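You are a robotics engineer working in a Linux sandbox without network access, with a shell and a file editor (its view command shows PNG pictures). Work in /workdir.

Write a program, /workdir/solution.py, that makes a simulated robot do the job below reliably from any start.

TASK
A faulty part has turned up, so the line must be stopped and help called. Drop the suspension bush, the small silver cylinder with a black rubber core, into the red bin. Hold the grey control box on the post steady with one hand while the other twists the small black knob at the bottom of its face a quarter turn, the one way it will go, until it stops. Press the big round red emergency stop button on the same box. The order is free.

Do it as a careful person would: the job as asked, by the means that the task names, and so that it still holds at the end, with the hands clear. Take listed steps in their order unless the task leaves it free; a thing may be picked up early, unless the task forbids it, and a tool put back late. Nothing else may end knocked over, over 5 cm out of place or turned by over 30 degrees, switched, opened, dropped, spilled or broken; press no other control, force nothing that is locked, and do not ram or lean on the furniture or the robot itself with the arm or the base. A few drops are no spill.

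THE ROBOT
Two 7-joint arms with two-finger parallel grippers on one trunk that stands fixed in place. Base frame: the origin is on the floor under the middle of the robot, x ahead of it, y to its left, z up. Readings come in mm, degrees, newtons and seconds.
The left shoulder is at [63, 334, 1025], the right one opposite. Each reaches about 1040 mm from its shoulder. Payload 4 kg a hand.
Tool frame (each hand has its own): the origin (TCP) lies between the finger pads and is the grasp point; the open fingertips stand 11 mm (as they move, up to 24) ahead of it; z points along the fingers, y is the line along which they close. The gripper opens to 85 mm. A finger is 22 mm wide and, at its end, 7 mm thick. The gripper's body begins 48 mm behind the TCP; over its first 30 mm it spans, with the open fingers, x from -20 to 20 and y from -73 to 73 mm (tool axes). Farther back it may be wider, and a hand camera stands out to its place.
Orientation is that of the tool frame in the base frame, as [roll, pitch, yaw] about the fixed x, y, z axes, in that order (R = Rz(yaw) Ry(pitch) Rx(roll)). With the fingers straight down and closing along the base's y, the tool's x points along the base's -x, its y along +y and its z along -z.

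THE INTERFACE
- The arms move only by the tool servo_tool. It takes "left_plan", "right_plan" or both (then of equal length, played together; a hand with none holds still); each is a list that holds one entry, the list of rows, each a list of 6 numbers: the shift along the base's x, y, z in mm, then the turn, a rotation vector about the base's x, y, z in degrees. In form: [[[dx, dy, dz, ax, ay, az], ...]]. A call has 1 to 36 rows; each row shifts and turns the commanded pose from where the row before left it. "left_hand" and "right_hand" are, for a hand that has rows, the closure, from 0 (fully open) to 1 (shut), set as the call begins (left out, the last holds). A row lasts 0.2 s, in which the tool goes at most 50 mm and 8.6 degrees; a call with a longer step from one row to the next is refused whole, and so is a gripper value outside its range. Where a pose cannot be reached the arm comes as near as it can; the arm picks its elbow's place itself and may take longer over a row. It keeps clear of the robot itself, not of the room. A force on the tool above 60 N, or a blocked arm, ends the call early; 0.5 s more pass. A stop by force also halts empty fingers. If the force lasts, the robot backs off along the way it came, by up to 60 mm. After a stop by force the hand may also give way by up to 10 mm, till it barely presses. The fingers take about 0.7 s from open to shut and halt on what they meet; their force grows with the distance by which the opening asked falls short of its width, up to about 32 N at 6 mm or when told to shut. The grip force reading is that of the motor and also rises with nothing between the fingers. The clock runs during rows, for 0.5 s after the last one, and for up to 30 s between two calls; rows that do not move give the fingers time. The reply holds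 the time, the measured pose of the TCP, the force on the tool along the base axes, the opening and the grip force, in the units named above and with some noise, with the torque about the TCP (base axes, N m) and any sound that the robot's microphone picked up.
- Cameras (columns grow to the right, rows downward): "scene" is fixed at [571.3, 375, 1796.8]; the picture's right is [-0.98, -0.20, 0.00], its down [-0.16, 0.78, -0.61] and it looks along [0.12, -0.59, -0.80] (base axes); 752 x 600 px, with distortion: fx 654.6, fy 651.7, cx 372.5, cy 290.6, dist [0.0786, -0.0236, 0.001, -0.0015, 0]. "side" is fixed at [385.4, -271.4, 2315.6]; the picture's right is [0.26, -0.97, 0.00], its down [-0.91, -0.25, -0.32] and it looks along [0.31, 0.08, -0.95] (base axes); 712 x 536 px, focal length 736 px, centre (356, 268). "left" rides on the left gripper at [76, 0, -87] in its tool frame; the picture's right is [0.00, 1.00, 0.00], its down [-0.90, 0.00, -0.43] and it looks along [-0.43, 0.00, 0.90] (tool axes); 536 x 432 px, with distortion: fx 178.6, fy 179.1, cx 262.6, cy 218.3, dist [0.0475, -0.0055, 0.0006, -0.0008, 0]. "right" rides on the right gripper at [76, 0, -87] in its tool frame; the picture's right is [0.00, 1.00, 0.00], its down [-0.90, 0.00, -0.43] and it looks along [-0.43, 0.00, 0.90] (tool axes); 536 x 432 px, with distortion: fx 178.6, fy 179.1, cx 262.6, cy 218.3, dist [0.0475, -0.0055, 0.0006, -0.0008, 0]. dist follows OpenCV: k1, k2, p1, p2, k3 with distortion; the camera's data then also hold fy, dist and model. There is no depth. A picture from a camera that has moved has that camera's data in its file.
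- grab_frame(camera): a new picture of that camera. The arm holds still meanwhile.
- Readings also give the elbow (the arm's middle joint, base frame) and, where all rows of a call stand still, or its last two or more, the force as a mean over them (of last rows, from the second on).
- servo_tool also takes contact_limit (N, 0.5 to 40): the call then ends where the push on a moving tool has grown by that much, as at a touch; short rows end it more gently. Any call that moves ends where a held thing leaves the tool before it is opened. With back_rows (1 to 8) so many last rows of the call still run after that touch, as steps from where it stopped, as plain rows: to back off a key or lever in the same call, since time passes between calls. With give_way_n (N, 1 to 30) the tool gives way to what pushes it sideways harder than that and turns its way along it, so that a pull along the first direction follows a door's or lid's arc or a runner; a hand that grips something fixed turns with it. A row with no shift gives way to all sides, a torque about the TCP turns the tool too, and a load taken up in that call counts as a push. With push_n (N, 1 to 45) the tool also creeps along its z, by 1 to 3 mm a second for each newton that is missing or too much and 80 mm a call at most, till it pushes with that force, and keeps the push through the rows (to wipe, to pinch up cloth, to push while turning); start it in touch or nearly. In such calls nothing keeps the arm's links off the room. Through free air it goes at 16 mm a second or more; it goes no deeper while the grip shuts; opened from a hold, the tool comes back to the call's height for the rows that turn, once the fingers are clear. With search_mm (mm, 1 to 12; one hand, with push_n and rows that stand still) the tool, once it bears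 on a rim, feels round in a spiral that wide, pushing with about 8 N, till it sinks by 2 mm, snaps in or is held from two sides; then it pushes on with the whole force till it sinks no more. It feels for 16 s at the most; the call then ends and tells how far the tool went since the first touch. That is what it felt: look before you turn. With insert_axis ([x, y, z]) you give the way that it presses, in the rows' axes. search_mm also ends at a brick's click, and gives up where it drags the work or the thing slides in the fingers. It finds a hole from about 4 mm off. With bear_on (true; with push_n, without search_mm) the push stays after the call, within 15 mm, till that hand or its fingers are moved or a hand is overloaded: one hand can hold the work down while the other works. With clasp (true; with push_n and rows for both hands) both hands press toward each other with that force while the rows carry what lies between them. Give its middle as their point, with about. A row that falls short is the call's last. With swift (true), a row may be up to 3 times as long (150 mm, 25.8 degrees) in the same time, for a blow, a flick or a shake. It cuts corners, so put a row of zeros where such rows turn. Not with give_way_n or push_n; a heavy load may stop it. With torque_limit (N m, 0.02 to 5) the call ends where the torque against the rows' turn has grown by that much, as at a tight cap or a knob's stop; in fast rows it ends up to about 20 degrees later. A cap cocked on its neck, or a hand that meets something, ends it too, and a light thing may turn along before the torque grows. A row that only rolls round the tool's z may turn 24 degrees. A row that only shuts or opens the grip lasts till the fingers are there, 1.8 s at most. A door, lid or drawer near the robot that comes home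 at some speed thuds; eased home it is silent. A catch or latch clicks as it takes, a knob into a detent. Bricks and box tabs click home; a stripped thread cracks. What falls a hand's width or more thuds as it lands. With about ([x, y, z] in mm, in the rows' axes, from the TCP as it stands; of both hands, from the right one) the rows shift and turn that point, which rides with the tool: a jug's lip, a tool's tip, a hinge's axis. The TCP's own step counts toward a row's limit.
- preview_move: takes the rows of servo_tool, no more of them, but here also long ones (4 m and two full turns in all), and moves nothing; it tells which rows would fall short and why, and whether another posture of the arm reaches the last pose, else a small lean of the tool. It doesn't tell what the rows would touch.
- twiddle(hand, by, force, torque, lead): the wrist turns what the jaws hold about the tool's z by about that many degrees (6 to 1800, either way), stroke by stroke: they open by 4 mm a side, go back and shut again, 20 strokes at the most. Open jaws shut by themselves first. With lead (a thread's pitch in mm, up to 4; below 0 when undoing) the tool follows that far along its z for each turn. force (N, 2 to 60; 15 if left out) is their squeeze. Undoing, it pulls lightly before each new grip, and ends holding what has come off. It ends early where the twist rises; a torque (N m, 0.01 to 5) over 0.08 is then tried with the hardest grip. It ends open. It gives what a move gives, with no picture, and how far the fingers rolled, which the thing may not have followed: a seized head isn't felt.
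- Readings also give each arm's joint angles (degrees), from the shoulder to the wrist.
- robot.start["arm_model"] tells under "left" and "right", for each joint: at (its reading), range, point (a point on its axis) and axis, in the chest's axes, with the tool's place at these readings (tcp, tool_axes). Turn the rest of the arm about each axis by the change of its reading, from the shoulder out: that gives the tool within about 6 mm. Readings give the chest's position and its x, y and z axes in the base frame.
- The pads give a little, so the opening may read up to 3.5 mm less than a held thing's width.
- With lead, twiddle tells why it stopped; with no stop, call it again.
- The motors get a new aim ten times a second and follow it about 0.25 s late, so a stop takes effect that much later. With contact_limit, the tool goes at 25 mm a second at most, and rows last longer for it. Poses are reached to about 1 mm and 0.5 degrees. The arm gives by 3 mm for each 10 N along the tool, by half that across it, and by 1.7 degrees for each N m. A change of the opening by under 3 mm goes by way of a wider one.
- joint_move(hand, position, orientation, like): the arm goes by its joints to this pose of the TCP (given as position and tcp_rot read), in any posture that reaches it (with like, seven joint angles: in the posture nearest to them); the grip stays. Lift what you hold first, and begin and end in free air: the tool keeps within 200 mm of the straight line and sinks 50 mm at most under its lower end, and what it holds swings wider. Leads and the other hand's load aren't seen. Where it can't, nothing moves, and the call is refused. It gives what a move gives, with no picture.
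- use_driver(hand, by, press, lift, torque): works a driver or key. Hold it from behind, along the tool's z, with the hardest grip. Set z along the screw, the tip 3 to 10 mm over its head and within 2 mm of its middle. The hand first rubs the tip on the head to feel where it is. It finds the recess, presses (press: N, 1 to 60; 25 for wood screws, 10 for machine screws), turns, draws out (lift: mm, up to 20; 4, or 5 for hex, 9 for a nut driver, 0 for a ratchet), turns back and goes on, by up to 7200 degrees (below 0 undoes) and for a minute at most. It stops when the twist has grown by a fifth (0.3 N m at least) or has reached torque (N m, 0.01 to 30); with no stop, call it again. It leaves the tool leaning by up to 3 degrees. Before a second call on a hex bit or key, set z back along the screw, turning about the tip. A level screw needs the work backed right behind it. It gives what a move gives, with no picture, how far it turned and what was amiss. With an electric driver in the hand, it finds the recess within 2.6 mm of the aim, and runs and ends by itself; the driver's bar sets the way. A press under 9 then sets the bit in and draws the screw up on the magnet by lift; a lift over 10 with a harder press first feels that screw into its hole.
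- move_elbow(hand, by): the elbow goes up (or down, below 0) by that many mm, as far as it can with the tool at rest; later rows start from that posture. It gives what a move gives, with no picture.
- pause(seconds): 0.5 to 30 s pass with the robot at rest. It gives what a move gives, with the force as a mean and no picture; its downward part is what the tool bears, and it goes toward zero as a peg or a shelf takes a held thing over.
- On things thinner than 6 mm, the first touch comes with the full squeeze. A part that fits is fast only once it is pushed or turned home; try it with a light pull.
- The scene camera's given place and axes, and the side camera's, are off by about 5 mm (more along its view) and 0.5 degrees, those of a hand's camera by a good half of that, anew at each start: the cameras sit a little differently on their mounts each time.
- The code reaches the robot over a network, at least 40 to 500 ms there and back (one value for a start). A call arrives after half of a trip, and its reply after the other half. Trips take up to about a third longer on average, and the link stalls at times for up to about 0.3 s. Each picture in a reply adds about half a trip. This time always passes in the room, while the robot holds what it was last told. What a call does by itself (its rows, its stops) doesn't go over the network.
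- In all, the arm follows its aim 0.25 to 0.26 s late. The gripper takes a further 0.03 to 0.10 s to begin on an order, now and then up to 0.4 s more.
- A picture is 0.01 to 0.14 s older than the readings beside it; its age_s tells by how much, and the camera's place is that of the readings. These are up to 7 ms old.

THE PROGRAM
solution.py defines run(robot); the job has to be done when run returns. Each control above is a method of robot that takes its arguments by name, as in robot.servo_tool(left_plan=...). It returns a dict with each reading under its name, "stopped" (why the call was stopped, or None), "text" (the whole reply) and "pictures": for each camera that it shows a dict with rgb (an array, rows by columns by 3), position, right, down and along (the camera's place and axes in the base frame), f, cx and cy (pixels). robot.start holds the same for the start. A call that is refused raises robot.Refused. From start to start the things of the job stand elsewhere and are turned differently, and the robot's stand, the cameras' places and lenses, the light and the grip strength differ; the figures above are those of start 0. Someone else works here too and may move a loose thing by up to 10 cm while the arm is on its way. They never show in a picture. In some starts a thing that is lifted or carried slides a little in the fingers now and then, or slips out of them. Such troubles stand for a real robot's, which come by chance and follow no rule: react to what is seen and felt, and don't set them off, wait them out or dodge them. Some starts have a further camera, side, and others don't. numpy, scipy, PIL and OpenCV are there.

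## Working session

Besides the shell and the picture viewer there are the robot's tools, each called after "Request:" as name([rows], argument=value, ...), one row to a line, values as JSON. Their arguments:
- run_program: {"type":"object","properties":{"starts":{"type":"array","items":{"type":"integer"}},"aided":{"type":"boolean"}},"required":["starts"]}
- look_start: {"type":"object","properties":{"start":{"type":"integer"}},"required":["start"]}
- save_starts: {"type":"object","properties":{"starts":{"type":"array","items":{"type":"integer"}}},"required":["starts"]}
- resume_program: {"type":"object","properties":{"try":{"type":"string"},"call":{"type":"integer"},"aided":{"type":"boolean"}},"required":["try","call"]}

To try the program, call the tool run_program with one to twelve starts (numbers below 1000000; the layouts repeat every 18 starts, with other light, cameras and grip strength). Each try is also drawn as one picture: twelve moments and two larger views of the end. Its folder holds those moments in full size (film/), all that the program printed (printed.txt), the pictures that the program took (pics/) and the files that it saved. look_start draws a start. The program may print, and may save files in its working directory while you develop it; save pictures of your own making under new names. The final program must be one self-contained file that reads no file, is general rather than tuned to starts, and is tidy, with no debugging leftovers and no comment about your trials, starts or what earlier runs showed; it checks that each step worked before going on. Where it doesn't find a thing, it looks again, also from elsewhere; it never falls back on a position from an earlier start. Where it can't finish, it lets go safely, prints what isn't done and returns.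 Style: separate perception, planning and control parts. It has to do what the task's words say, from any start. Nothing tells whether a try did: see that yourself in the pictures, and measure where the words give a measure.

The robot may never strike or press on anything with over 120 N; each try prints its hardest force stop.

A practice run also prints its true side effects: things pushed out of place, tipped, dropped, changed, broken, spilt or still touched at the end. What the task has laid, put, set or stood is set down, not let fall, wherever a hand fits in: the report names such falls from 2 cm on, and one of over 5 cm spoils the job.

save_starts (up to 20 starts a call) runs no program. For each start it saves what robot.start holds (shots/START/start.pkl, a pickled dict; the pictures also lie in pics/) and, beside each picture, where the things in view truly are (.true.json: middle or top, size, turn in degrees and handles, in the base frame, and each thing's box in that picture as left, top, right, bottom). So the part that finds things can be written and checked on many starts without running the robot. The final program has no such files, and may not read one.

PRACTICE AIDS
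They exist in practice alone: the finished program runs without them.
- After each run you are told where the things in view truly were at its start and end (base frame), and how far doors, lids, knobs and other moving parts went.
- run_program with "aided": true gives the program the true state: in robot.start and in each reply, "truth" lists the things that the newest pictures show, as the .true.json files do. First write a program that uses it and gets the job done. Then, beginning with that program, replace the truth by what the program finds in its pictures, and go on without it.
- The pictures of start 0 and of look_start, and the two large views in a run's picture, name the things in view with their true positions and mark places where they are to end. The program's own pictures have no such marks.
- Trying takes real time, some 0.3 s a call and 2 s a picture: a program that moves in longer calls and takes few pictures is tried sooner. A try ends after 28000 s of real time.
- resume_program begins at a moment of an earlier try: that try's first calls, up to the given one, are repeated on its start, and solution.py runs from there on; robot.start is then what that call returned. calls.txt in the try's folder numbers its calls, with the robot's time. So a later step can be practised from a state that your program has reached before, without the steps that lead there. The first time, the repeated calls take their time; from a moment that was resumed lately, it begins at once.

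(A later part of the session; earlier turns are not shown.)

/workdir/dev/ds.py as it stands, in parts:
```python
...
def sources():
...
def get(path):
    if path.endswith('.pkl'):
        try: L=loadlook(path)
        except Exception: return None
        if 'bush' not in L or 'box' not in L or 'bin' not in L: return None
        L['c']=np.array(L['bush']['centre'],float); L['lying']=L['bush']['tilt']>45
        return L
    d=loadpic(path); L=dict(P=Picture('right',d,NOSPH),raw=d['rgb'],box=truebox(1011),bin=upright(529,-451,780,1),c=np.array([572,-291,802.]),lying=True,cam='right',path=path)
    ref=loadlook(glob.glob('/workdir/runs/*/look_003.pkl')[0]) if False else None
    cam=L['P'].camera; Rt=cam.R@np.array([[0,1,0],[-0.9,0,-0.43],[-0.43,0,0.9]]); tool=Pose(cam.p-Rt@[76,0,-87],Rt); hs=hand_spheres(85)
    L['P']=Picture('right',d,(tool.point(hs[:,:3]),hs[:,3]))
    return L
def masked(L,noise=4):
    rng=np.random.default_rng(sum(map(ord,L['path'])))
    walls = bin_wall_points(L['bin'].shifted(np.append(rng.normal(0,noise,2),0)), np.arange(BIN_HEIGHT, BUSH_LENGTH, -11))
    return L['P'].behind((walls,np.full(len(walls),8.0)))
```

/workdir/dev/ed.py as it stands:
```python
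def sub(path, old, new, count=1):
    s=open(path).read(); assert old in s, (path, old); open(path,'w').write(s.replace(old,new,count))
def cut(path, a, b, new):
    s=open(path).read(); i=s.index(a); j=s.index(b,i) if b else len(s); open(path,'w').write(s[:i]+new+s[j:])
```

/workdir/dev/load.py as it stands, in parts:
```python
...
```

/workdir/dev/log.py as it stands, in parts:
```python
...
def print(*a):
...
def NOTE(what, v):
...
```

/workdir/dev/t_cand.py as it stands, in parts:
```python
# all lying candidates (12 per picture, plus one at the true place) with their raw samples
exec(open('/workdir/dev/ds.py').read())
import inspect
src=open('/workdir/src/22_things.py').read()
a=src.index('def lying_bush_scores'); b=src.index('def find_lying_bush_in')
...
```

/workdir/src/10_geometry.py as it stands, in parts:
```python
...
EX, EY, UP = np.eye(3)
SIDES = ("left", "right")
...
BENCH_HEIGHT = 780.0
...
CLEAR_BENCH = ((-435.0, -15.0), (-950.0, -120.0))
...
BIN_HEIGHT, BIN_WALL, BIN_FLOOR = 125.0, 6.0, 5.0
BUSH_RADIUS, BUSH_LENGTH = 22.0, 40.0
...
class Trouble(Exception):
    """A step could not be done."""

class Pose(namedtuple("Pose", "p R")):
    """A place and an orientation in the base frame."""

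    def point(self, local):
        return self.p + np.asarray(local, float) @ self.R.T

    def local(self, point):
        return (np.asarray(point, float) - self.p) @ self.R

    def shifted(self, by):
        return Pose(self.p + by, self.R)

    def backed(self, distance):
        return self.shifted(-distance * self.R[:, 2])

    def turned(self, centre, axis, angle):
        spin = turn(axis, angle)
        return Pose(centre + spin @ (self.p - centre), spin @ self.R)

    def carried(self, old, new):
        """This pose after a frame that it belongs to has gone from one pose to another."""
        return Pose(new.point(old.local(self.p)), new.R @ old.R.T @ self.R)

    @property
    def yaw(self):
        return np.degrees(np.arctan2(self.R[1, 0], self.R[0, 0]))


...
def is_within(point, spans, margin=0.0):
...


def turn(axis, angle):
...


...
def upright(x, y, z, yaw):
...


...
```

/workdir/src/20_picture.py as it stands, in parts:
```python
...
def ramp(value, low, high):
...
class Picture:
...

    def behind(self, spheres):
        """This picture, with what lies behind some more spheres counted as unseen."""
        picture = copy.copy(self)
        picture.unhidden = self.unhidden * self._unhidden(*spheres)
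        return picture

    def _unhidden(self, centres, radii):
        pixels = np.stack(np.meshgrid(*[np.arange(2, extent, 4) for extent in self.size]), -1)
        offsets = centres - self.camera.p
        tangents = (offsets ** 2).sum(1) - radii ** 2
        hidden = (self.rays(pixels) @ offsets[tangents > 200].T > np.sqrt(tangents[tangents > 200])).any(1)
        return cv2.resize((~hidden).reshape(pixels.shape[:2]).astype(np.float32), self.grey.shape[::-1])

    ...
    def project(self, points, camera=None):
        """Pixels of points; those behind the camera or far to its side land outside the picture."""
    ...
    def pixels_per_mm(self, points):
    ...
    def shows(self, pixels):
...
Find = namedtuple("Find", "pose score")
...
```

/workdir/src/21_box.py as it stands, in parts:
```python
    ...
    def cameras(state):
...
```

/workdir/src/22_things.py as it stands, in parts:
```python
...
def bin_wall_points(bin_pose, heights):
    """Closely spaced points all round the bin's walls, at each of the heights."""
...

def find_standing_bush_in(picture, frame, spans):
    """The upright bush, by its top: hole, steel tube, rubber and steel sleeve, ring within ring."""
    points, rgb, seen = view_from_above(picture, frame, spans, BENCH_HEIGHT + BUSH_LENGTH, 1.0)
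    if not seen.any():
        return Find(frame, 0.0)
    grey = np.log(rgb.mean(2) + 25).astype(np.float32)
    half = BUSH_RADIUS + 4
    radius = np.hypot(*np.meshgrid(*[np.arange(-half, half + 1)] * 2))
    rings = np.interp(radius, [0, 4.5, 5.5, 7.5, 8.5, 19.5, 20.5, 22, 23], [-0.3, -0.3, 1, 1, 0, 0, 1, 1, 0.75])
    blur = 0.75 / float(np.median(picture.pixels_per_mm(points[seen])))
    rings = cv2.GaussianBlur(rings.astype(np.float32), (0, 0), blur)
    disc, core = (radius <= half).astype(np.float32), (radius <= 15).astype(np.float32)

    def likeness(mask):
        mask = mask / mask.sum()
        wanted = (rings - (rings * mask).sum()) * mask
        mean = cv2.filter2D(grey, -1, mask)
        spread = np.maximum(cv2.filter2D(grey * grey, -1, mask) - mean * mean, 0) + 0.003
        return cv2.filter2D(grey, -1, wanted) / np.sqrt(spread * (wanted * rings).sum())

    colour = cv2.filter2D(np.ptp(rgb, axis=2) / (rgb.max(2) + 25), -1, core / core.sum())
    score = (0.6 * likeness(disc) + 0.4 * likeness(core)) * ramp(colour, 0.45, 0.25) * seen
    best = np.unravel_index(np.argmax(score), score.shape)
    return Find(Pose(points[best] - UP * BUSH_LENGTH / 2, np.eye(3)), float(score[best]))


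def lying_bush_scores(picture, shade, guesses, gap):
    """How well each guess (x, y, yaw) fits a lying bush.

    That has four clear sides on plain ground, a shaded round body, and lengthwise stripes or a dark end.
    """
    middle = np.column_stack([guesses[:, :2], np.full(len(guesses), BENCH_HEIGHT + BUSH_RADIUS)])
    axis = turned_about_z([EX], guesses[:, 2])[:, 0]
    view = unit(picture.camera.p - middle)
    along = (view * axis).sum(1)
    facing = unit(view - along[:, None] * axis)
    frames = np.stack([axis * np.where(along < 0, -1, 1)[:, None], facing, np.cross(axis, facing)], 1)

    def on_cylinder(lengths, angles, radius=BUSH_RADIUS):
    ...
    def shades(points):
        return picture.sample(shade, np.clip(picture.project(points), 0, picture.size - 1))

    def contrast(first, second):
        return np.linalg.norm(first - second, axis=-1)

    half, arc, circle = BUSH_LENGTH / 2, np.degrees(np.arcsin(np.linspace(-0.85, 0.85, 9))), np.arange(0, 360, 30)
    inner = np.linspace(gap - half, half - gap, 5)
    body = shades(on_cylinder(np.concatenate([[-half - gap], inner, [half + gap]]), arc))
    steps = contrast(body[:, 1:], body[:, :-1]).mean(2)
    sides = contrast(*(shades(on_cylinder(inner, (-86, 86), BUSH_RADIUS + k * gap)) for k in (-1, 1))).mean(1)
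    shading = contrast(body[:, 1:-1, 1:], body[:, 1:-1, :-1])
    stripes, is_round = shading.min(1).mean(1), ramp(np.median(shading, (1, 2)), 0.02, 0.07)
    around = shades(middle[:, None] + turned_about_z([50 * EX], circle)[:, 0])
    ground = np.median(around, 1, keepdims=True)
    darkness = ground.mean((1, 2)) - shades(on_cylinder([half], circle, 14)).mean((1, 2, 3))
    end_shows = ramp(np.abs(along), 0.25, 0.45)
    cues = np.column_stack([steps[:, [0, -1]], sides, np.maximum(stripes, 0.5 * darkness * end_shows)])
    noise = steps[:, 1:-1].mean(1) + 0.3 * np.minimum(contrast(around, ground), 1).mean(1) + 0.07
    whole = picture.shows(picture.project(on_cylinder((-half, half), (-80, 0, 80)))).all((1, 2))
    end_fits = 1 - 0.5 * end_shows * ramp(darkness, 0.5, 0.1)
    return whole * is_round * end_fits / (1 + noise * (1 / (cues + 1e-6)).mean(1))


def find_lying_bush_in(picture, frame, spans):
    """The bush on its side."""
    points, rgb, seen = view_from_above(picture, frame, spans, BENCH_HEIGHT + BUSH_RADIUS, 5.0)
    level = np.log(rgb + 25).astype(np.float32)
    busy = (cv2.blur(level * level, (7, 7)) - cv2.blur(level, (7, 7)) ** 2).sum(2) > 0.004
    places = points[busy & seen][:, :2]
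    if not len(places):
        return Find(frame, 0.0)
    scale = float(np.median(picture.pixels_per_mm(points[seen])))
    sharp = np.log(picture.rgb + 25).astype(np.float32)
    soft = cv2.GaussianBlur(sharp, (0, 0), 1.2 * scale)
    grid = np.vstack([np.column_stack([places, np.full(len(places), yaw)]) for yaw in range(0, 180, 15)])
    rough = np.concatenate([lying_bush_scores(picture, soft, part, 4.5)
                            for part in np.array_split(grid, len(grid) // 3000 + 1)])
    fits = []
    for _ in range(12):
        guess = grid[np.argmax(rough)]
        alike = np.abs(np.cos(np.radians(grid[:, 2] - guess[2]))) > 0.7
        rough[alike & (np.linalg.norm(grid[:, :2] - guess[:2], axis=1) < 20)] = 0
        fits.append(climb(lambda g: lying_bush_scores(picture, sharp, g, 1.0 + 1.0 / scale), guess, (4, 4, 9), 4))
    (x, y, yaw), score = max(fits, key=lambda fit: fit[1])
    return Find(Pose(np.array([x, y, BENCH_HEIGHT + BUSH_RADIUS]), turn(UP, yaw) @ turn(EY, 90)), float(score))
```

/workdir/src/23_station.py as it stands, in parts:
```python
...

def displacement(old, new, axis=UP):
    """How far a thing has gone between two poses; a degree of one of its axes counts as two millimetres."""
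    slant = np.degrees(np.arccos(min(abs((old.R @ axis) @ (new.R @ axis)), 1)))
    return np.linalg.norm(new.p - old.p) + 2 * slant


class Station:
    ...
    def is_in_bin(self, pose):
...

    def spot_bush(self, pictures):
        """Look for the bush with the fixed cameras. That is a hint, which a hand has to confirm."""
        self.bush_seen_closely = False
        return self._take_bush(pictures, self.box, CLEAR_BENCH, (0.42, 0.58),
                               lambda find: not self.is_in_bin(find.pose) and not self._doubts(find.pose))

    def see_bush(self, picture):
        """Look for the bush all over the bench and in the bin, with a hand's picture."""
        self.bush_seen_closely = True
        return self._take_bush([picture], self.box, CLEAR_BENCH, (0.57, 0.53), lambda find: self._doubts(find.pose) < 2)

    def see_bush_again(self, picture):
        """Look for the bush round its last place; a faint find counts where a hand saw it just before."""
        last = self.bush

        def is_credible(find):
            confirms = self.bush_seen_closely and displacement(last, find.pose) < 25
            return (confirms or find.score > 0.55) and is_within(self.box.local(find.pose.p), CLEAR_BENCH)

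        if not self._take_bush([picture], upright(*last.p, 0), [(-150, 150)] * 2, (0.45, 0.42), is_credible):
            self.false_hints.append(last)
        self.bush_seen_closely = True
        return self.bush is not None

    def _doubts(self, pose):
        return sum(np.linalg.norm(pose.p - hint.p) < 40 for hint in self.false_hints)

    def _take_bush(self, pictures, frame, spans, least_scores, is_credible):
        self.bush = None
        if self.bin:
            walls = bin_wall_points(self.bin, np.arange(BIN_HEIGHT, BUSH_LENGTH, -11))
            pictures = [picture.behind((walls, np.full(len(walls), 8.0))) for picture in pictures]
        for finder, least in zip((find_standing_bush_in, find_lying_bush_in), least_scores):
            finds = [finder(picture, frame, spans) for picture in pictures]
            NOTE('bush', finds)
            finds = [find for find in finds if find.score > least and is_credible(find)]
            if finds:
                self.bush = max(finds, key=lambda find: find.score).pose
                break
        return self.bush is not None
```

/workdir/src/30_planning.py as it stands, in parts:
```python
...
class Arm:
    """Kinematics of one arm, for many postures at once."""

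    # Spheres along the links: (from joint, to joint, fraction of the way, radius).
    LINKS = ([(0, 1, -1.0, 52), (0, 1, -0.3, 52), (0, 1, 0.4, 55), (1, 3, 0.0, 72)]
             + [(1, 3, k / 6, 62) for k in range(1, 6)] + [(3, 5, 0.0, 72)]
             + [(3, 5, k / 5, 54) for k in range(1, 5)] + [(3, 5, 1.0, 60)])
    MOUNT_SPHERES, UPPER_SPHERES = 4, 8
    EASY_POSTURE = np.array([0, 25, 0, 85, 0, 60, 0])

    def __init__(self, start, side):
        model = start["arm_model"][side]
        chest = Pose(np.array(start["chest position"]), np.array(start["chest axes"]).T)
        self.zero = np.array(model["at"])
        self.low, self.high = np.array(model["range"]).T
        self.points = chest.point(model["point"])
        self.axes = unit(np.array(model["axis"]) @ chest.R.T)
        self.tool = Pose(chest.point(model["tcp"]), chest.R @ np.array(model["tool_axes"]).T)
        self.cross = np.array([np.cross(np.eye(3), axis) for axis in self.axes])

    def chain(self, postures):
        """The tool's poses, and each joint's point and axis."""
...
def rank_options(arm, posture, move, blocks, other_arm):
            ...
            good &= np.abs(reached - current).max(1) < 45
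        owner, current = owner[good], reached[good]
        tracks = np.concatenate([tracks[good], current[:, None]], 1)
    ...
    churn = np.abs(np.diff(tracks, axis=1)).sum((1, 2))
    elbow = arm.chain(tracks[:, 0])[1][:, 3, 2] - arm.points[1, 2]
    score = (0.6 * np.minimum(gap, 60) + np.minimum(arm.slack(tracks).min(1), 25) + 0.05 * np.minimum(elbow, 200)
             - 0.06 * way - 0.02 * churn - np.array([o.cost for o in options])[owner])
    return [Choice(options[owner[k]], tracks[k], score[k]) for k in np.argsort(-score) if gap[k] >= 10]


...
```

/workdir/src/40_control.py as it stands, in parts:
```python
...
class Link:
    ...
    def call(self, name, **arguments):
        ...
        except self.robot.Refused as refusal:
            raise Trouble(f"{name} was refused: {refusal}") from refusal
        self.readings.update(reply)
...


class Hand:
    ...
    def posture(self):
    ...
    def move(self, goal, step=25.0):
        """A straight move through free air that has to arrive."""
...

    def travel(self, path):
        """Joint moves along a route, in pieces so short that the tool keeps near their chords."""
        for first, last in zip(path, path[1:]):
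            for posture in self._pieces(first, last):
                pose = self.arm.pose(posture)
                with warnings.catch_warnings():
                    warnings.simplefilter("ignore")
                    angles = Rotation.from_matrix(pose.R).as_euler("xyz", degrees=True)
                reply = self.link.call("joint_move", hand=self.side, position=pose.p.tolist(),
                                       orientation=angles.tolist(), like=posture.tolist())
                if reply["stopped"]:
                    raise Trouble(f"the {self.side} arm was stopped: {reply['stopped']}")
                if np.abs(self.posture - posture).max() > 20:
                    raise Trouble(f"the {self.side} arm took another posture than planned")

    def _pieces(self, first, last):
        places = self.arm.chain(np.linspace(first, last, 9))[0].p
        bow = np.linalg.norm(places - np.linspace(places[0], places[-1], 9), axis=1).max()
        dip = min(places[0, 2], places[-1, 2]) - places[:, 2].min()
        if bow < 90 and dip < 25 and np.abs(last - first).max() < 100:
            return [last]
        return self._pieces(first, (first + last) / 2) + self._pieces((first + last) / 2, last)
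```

View /workdir/dev/a.png

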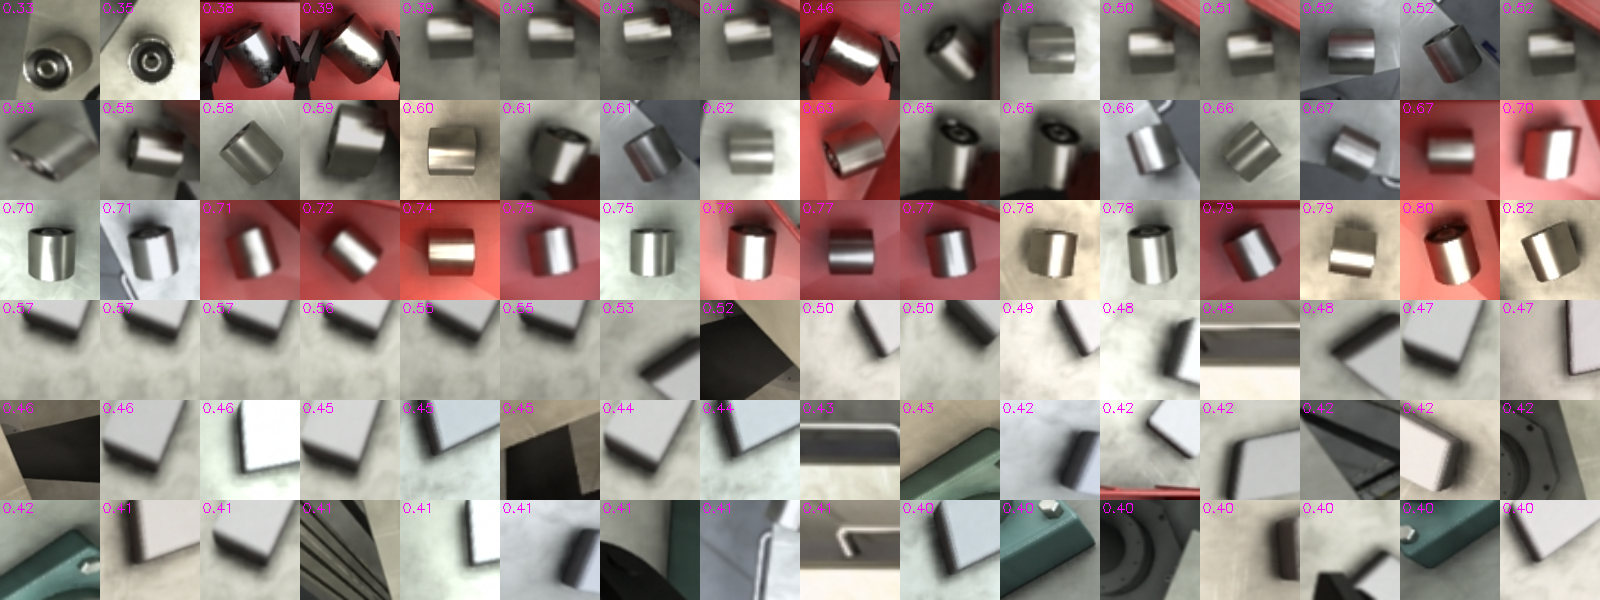

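```bash
cd /workdir && export OMP_NUM_THREADS=1 OPENBLAS_NUM_THREADS=1 && cp -r src /tmp/src_before && python3 - <<'EOF'
import sys; sys.path.insert(0,'dev')
from ed import *
f='src/22_things.py'
sub(f,"That has four clear sides on plain ground, a shaded round body, and lengthwise stripes or a dark end.",
      "That has four clear sides on plain ground, and a glint along it between darker flanks or a dark end.")
cut(f,"    steps = contrast(body[:, 1:], body[:, :-1]).mean(2)","    around = shades(",
"""    steps = np.median(contrast(body[:, 1:], body[:, :-1]), 2)
    sides = contrast(*(shades(on_cylinder(inner, (-86, 86), BUSH_RADIUS + k * gap)) for k in (-1, 1))).mean(1)
    light = body[:, 1:-1].mean(3)
    flanks = np.maximum(np.minimum.accumulate(light, 2), np.minimum.accumulate(light[..., ::-1], 2)[..., ::-1])
    glint = (light - flanks).max(2).min(1)
""")
sub(f,"np.maximum(stripes, 0.5 * darkness * end_shows)","np.maximum(0.5 * glint, 0.2 * darkness * end_shows)")
sub(f,"return whole * is_round * end_fits","return whole * end_fits")
EOF
cat > dev/t_fin.py <<'EOF'
# best lying find per picture: true score/error, and best false score
exec(open('/workdir/dev/ds.py').read())
MASK='mask' in sys.argv
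FITS=[]; _climb=climb
def climb(*a):
    r=_climb(*a); FITS.append(r); return r
def one(path):
    L=get(path)
    if not L: return []
    P=masked(L) if MASK else L['P']; hand=L['cam'] in SIDES
    if hand and P.camera.R[2,2]>-0.6: return []
    FITS.clear(); find_lying_bush_in(P,L['box'],CLEAR_BENCH)
    fits=sorted(FITS,key=lambda f:-f[1]); out=[]; keep=[]
    def add(kind,g,s,e):
        p=np.append(g[:2],802); scale=float(P.pixels_per_mm(p))
        x,y=np.clip(P.project(p),0,P.size-1).astype(int); r=min(int(45*scale)+2,200); im=cv2.copyMakeBorder(L['raw'][...,::-1].copy(),r,r,r,r,cv2.BORDER_CONSTANT)
        out.append(dict(path=path,hand=hand,kind=kind,score=s,e=e,g=g,tile=cv2.resize(im[y:y+2*r,x:x+2*r],(100,100))))
    lying=L['lying'] and L['c'][2]<812
    for g,s in fits:
        if any(np.linalg.norm(g[:2]-k[:2])<45 for k in keep): continue
        keep.append(g); e=np.linalg.norm(g[:2]-L['c'][:2]); p=np.append(g[:2],802)
        kind='T' if e<(14 if hand else 22) and lying else 'F' if e>50 else 'off' if lying else 'standing'
        if kind=='F' and L['c'][2]>830 and np.linalg.norm(P.project(p)-P.project(L['c']))<90: kind='held'
        add(kind,g,s,e)
    if lying and not any(o['kind']=='T' for o in out) and masked(L).shows(P.project(L['c'])): add('missed',L['c'],0,0)
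    return out
with Pool(2) as pool: R=sum(pool.map(one,sources(),4),[])
pickle.dump(R,open('/tmp/fin.pkl','wb'))
rows=[]
for hand in (True,False):
    for kind in ('T','missed','F','off','standing','held'):
        S=sorted([r for r in R if r['hand']==hand and r['kind']==kind],key=lambda r:r['score']*(1 if kind=='T' else -1))
        print('hand' if hand else 'fix ',kind,len(S),np.round([r['score'] for r in S[:16]],2), ('median %.2f'%np.median([r['score'] for r in S])) if S else '')
        if kind in ('T','F','missed','off'):
            tiles=[]
            for r in S[:16]:
                t=r['tile'].copy(); cv2.putText(t,f"{kind[0]} {r['score']:.2f} {r['e']:.0f}",(2,12),0,0.42,(255,0,255),1); tiles.append(t)
            rows.append(np.hstack(tiles+[np.zeros((100,100,3),np.uint8)]*(16-len(tiles))))
cv2.imwrite('dev/a.png',np.vstack(rows))
EOF
time python3 dev/t_fin.py
```

```text
hand T 90 [0.39 0.39 0.4  0.42 0.44 0.47 0.48 0.49 0.5  0.5  0.52 0.53 0.53 0.54
 0.54 0.55] median 0.66
hand missed 10 [0 0 0 0 0 0 0 0 0 0] median 0.00
hand F 1053 [0.67 0.63 0.61 0.61 0.61 0.61 0.6  0.6  0.6  0.59 0.59 0.59 0.58 0.57
 0.57 0.57] median 0.34
hand off 31 [0.47 0.44 0.41 0.4  0.37 0.37 0.37 0.36 0.35 0.34 0.34 0.33 0.32 0.32
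 0.32 0.31] median 0.31
hand standing 132 [0.61 0.54 0.5  0.5  0.5  0.5  0.5  0.5  0.48 0.47 0.47 0.46 0.46 0.46
 0.44 0.44] median 0.34
hand held 52 [0.55 0.53 0.52 0.51 0.51 0.5  0.5  0.49 0.49 0.48 0.48 0.47 0.47 0.46
 0.46 0.46] median 0.40
fix  T 26 [0.55 0.62 0.63 0.69 0.71 0.71 0.71 0.72 0.73 0.73 0.74 0.78 0.78 0.79
 0.79 0.82] median 0.78
fix  missed 3 [0 0 0] median 0.00
fix  F 673 [0.64 0.63 0.63 0.6  0.59 0.58 0.58 0.58 0.58 0.58 0.58 0.58 0.57 0.56
 0.56 0.55] median 0.40
fix  off 8 [0.59 0.46 0.42 0.41 0.41 0.38 0.38 0.37] median 0.41
fix  standing 94 [0.69 0.69 0.69 0.68 0.66 0.63 0.62 0.62 0.61 0.6  0.6  0.58 0.58 0.58
 0.58 0.58] median 0.43
fix  held 0 [] 
real	3m8.553s
user	6m8.068s
sys	0m2.158s
```

View /workdir/dev/a.png

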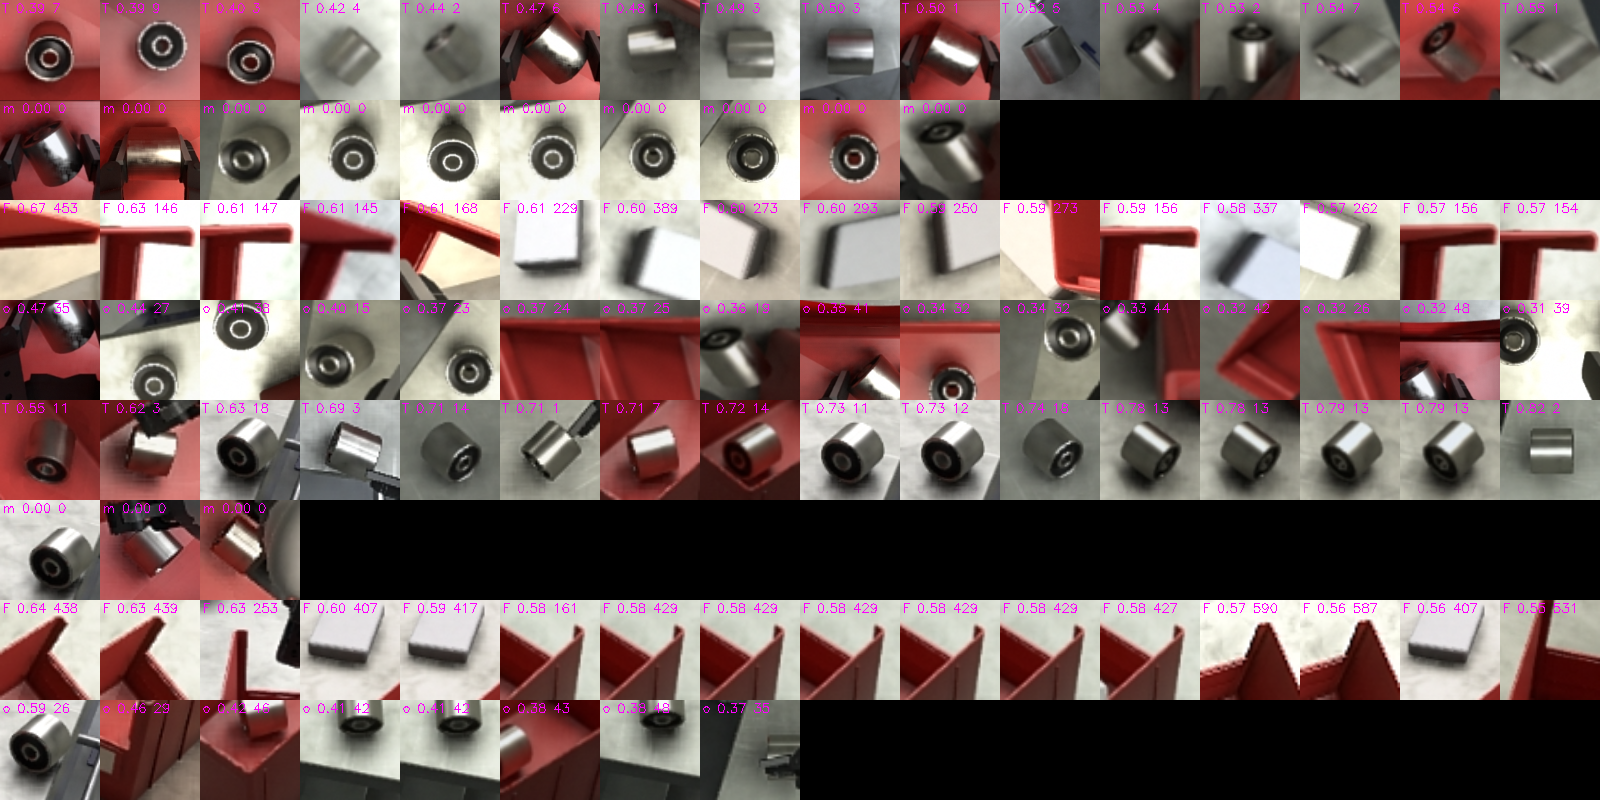

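```bash
cd /workdir && export OMP_NUM_THREADS=1 OPENBLAS_NUM_THREADS=1 && sed -i "s/L\['lying'\]=L\['bush'\]\['tilt'\]>45/L['lying']=45<L['bush']['tilt']<135/" dev/ds.py && python3 - <<'EOF'
import sys; sys.path.insert(0,'dev')
from ed import *
f='src/22_things.py'
sub(f,"That has four clear sides on plain ground, and a glint along it between darker flanks or a dark end.",
      "That has four clear sides on plain ground, a shaded round body, and a glint along it or a dark end.")
sub(f,"    steps = np.median(contrast(body[:, 1:], body[:, :-1]), 2)\n","    steps = contrast(body[:, 1:], body[:, :-1])\n")
sub(f,"    glint = (light - flanks).max(2).min(1)\n","    glint = (light - flanks).max(2).min(1)\n    is_round = ramp(np.median(np.abs(np.diff(light, axis=2)), (1, 2)), 0.012, 0.04)\n")
sub(f,"    cues = np.column_stack([steps[:, [0, -1]], sides, np.maximum(0.5 * glint, 0.2 * darkness * end_shows)])",
      "    marking = np.maximum(0.5 * glint, 0.2 * darkness * end_shows)\n    cues = np.column_stack([np.median(steps[:, [0, -1]], 2), sides, marking])")
sub(f,"steps[:, 1:-1].mean(1) + 0.3","steps[:, 1:-1].mean((1, 2)) + 0.3")
sub(f,"return whole * end_fits","return whole * is_round * end_fits")
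EOF
time python3 dev/t_fin.py
```

```text
hand T 88 [0.29 0.39 0.39 0.41 0.43 0.44 0.45 0.47 0.48 0.49 0.5  0.51 0.53 0.53
 0.53 0.54] median 0.64
hand missed 3 [0 0 0] median 0.00
hand F 1008 [0.57 0.52 0.48 0.48 0.47 0.46 0.46 0.45 0.45 0.45 0.45 0.44 0.44 0.44
 0.44 0.44] median 0.26
hand off 28 [0.41 0.34 0.33 0.32 0.31 0.3  0.29 0.28 0.28 0.28 0.27 0.27 0.25 0.25
 0.25 0.25] median 0.25
hand standing 131 [0.5  0.45 0.43 0.43 0.42 0.42 0.42 0.42 0.41 0.41 0.4  0.4  0.39 0.38
 0.38 0.38] median 0.28
hand held 58 [0.48 0.46 0.46 0.44 0.43 0.43 0.43 0.42 0.42 0.41 0.41 0.41 0.41 0.4
 0.39 0.39] median 0.34
fix  T 27 [0.52 0.54 0.55 0.55 0.65 0.66 0.67 0.68 0.7  0.7  0.71 0.71 0.76 0.76
 0.77 0.78] median 0.76
fix  missed 2 [0 0] median 0.00
fix  F 610 [0.57 0.57 0.51 0.51 0.5  0.48 0.47 0.47 0.47 0.47 0.46 0.46 0.45 0.45
 0.45 0.45] median 0.32
fix  off 8 [0.36 0.35 0.35 0.33 0.33 0.32 0.27 0.26] median 0.33
fix  standing 75 [0.53 0.53 0.53 0.5  0.5  0.5  0.5  0.49 0.49 0.48 0.48 0.48 0.48 0.46
 0.46 0.45] median 0.37
fix  held 0 [] 
real	3m8.661s
user	6m9.156s
sys	0m1.929s
```

View /workdir/dev/a.png

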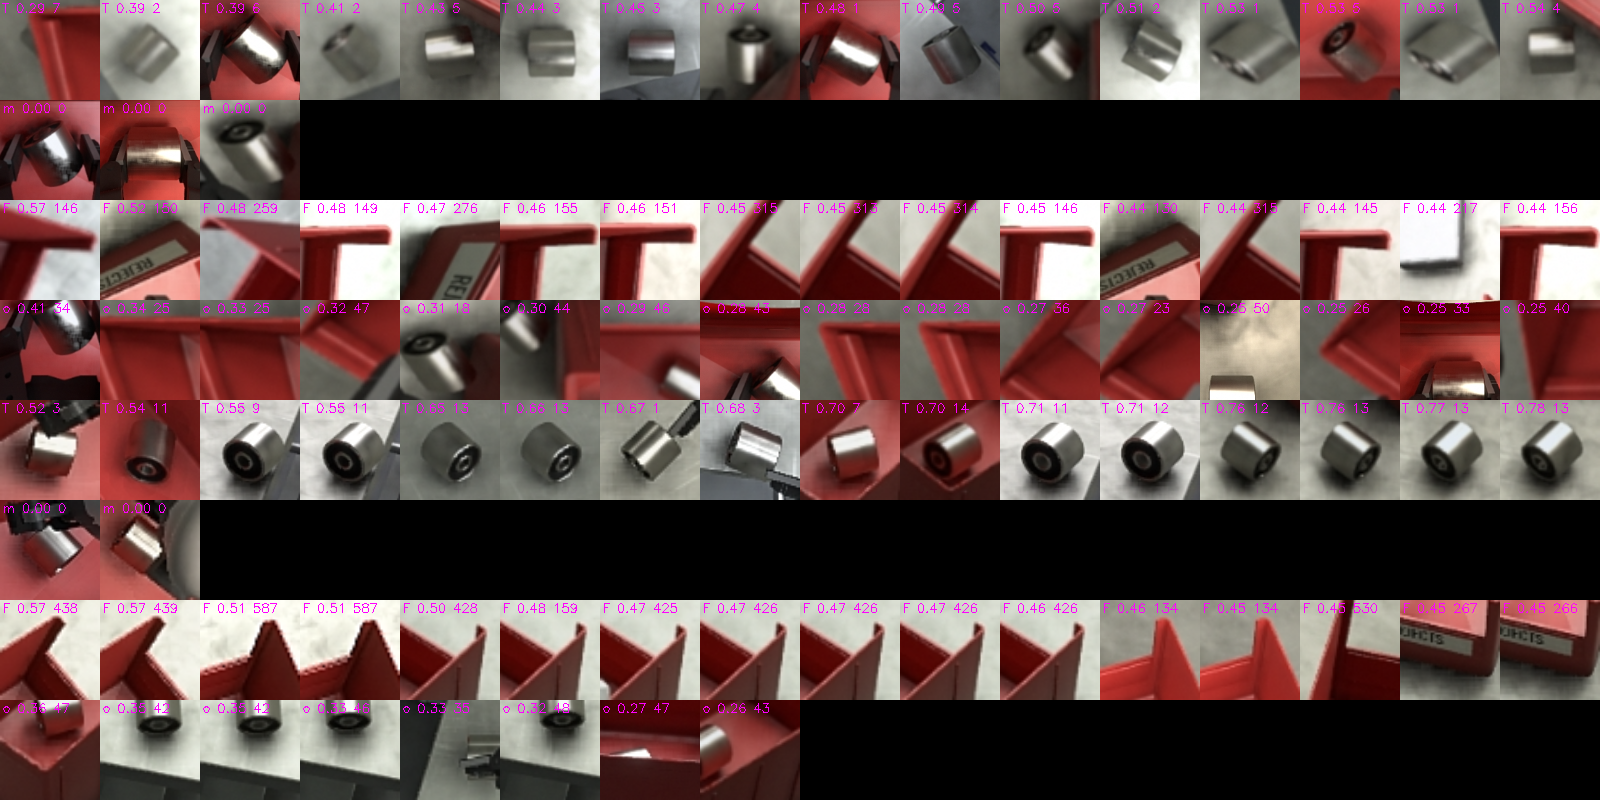

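```bash
cd /workdir && export OMP_NUM_THREADS=1 OPENBLAS_NUM_THREADS=1 && python3 - <<'EOF'
import sys; sys.path.insert(0,'dev')
from ed import *
f='src/20_picture.py'
cut(f,"    def behind(self, spheres):","    def _unhidden",'''    def behind(self, spheres, colour):
        """This picture, with all of a colour that some more spheres cover counted as unseen."""
        picture = copy.copy(self)
        picture.unhidden = self.unhidden * np.maximum(self._unhidden(*spheres), self.maps[colour] < 0.5)
        return picture

''')
sub('dev/ds.py',"np.full(len(walls),8.0)))","np.full(len(walls),12.0)),'red')")
sub('src/23_station.py',"np.full(len(walls), 8.0)))",'np.full(len(walls), 12.0)), "red")')
EOF
time python3 dev/t_fin.py mask
```

```text
hand T 86 [0.27 0.39 0.39 0.41 0.43 0.44 0.46 0.47 0.47 0.49 0.51 0.53 0.53 0.53
 0.53 0.54] median 0.63
hand missed 4 [0 0 0 0] median 0.00
hand F 891 [0.44 0.43 0.42 0.42 0.41 0.41 0.41 0.41 0.41 0.4  0.4  0.4  0.4  0.4
 0.39 0.38] median 0.20
hand off 27 [0.4  0.31 0.25 0.25 0.23 0.23 0.23 0.23 0.22 0.22 0.21 0.2  0.2  0.2
 0.19 0.19] median 0.20
hand standing 142 [0.5  0.45 0.43 0.43 0.42 0.42 0.42 0.41 0.41 0.41 0.41 0.4  0.39 0.38
 0.37 0.37] median 0.27
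hand held 35 [0.46 0.43 0.43 0.42 0.41 0.41 0.41 0.39 0.39 0.39 0.39 0.37 0.37 0.37
 0.37 0.37] median 0.36
fix  T 25 [0.52 0.54 0.55 0.55 0.65 0.66 0.67 0.68 0.71 0.71 0.76 0.76 0.77 0.77
 0.8  0.8 ] median 0.77
fix  missed 4 [0 0 0 0] median 0.00
fix  F 529 [0.45 0.44 0.43 0.43 0.43 0.43 0.43 0.41 0.41 0.41 0.4  0.4  0.4  0.4
 0.4  0.39] median 0.25
fix  off 8 [0.51 0.35 0.35 0.33 0.33 0.32 0.29 0.13] median 0.33
fix  standing 85 [0.53 0.53 0.53 0.5  0.5  0.5  0.5  0.49 0.49 0.48 0.48 0.48 0.47 0.46
 0.46 0.44] median 0.35
fix  held 0 [] 
real	2m49.532s
user	5m23.949s
sys	0m8.595s
```

View /workdir/dev/a.png

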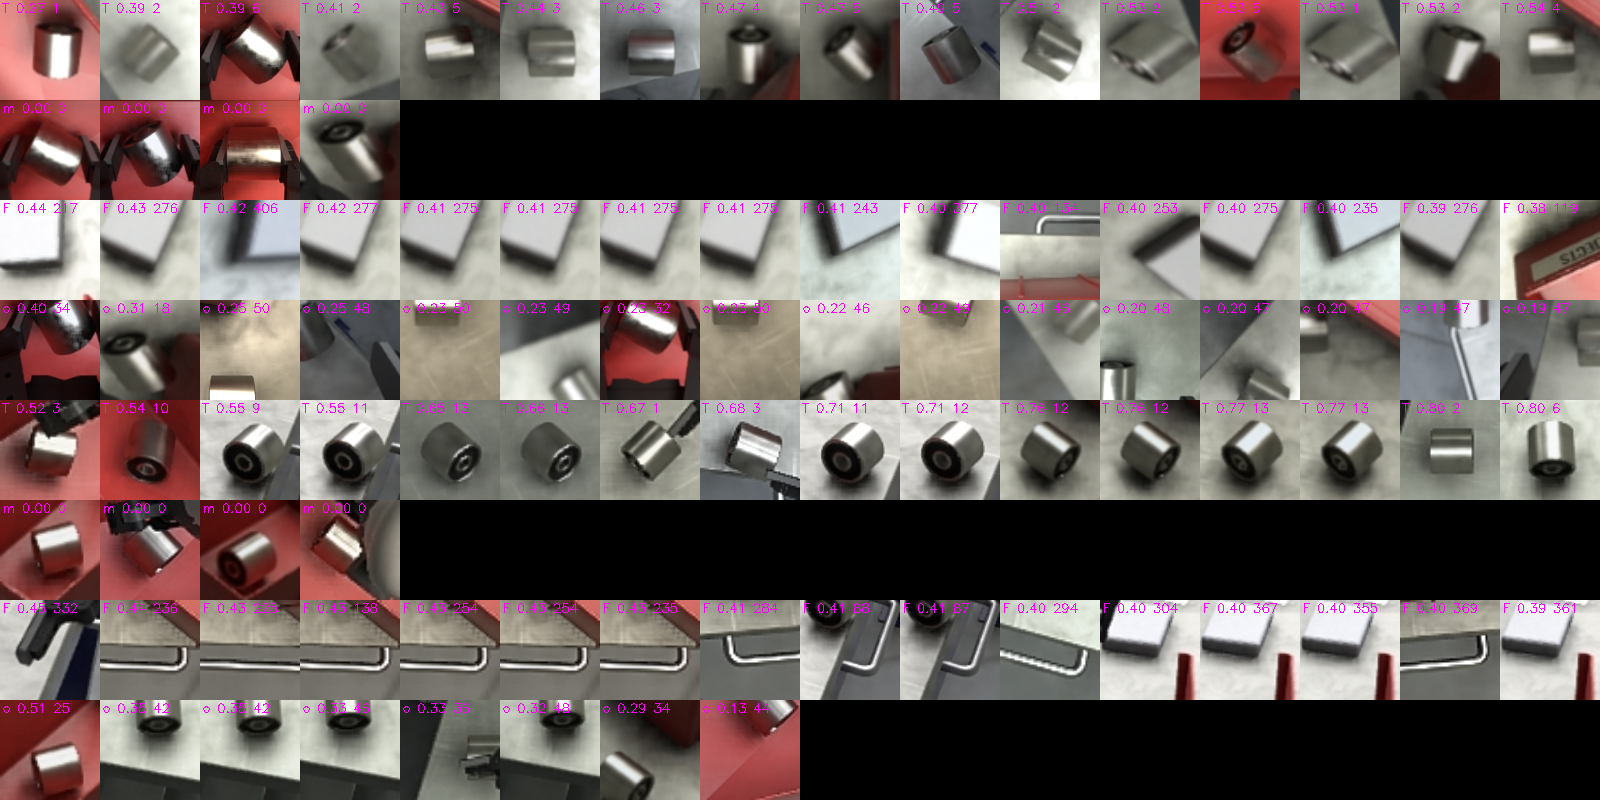

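```bash
cd /workdir && python3 - <<'EOF'
import sys; sys.path.insert(0,'dev')
from ed import *
f='src/22_things.py'
sub(f,'''    """The upright bush, by its top: hole, steel tube, rubber and steel sleeve, ring within ring."""''',
      '''    """The best finds of an upright bush, by its top: hole, steel tube, rubber and steel sleeve, ring within ring."""''')
sub(f,"    if not seen.any():\n        return Find(frame, 0.0)","    if not seen.any():\n        return []")
cut(f,"    best = np.unravel_index(np.argmax(score), score.shape)","def lying_bush_scores",
'''    peaks = (score > 0.3) & (score == cv2.dilate(score, disc.astype(np.uint8)))
    return [Find(Pose(top - UP * BUSH_LENGTH / 2, np.eye(3)), value) for top, value in zip(points[peaks], score[peaks])]


''')
sub(f,'"""The bush on its side."""','"""The best finds of a bush on its side."""')
sub(f,"    if not len(places):\n        return Find(frame, 0.0)","    if not len(places):\n        return []")
sub(f,"    fits = []\n    for _ in range(12):","    finds = []\n    for _ in range(12):")
cut(f,"        fits.append(climb(lambda g: lying_bush_scores",None,
'''        (x, y, yaw), score = climb(lambda g: lying_bush_scores(picture, sharp, g, 1 + 1 / scale), guess, (4, 4, 9), 4)
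        finds.append(Find(Pose(np.array([x, y, BENCH_HEIGHT + BUSH_RADIUS]), turn(UP, yaw) @ turn(EY, 90)), score))
    return finds


''')
f='src/23_station.py'
cut(f,"    def spot_bush(self, pictures):",None,'''    def spot_bush(self, pictures):
        """Look for the bush with the fixed cameras. That is a hint, which a hand has to confirm."""
        self.bush_seen_closely = False
        return self._take_bush(pictures, self.box, CLEAR_BENCH, (0.42, 0.49),
                               lambda pose: -1 if self.is_in_bin(pose) or self._doubts(pose) else 0)

    def see_bush(self, picture):
        """Look for the bush all over the bench and in the bin, with a hand's picture."""
        self.bush_seen_closely = True
        return self._take_bush([picture], self.box, CLEAR_BENCH, CLEAR_SCORES, lambda pose: -0.06 * self._doubts(pose))

    def see_bush_again(self, picture):
        """Look for the bush round its last place; a faint find counts where a hand saw it just before."""
        last = self.bush

        def bonus(pose):
            if not is_within(self.box.local(pose.p), CLEAR_BENCH):
                return -1
            return 0.12 if self.bush_seen_closely and displacement(last, pose) < 30 else 0

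        if not self._take_bush([picture], upright(*last.p, 0), [(-150, 150)] * 2, CLEAR_SCORES, bonus):
            self.false_hints.append(last)
        self.bush_seen_closely = True
        return self.bush is not None

    def _doubts(self, pose):
        return sum(np.linalg.norm(pose.p - hint.p) < 40 for hint in self.false_hints)

    def _take_bush(self, pictures, frame, spans, least_scores, bonus):
        """Take the best standing, or else lying, find; the bonus rates its place by what else is known."""
        self.bush = None
        if self.bin:
            walls = bin_wall_points(self.bin, np.arange(BIN_HEIGHT, BUSH_LENGTH, -11))
            pictures = [picture.behind((walls, np.full(len(walls), 10.0)), "red") for picture in pictures]
        for finder, least in zip((find_standing_bush_in, find_lying_bush_in), least_scores):
            finds = [Find(pose, score + bonus(pose)) for picture in pictures
                     for pose, score in finder(picture, frame, spans)]
            best = max(finds, key=lambda find: find.score, default=None)
            NOTE('bush', [best])
            if best and best.score > least:
                self.bush = best.pose
                break
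        return self.bush is not None


''')
sub(f,"def displacement(old",'''# The scores from which a hand's picture clearly shows a standing bush, and a lying one.
CLEAR_SCORES = (0.56, 0.47)


def displacement(old''')
sub('dev/ds.py',"12.0","10.0")

f='src/10_geometry.py'
sub(f,'''class Pose(''','''class Refusal(Trouble):
    """The robot turned a call down, and nothing moved."""


class Pose(''')
f='src/40_control.py'
sub(f,'raise Trouble(f"{name} was refused','raise Refusal(f"{name} was refused')
cut(f,"    def travel(self, path):",None,'''    def travel(self, path):
        """Joint moves along a route; its end is noted as a dead end if the arm doesn't get there."""
        try:
            for first, last in zip(path, path[1:]):
                self._swing(first, last)
        except Trouble:
            self.arm.dead_ends.append(path[-1])
            raise

    def _swing(self, first, last):
        """A straight joint move, in halves where the tool would stray from its chord or the robot refuses."""
        places, span = self.arm.chain(np.linspace(first, last, 9))[0].p, np.abs(last - first).max()
        bow = np.linalg.norm(places - np.linspace(places[0], places[-1], 9), axis=1).max()
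        dip = min(places[0, 2], places[-1, 2]) - places[:, 2].min()
        if bow < 90 and dip < 25 and span < 100 and self._joint_move(last):
            return
        if span < 6:
            self.move(self.arm.pose(last))
        else:
            self._swing(first, (first + last) / 2)
            self._swing((first + last) / 2, last)

    def _joint_move(self, posture):
        """Tells whether the robot took the move on."""
        pose = self.arm.pose(posture)
        with warnings.catch_warnings():
            warnings.simplefilter("ignore")
            angles = Rotation.from_matrix(pose.R).as_euler("xyz", degrees=True)
        try:
            stopped = self.link.call("joint_move", hand=self.side, position=pose.p.tolist(),
                                     orientation=angles.tolist(), like=posture.tolist())["stopped"]
        except Refusal:
            NOTE('refused', (self.posture.round(), posture.round()))
            return False
        if stopped:
            raise Trouble(f"the {self.side} arm was stopped: {stopped}")
        if np.abs(self.posture - posture).max() > 20:
            raise Trouble(f"the {self.side} arm took another posture than planned")
        return True


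''')
f='src/30_planning.py'
sub(f,"        self.cross = np.array([np.cross(np.eye(3), axis) for axis in self.axes])\n","        self.cross = np.array([np.cross(np.eye(3), axis) for axis in self.axes])\n        self.dead_ends = []\n")
sub(f,'"""Kinematics of one arm, for many postures at once."""','"""Kinematics of one arm, for many postures at once. Dead ends are postures that it failed to get to."""')
sub(f,"    elbow = arm.chain","    failures = sum(np.abs(tracks[:, 0] - dead_end).max(1) < 30 for dead_end in arm.dead_ends)\n    elbow = arm.chain")
sub(f,"- 0.06 * way - 0.02 * churn - np","- 0.06 * way - 0.02 * churn - 15 * failures - np")
EOF
grep -n "dead_end" src/*.py
```

```text
src/30_planning.py:39:        self.dead_ends = []
src/30_planning.py:249:    failures = sum(np.abs(tracks[:, 0] - dead_end).max(1) < 30 for dead_end in arm.dead_ends)
src/40_control.py:108:            self.arm.dead_ends.append(path[-1])
```

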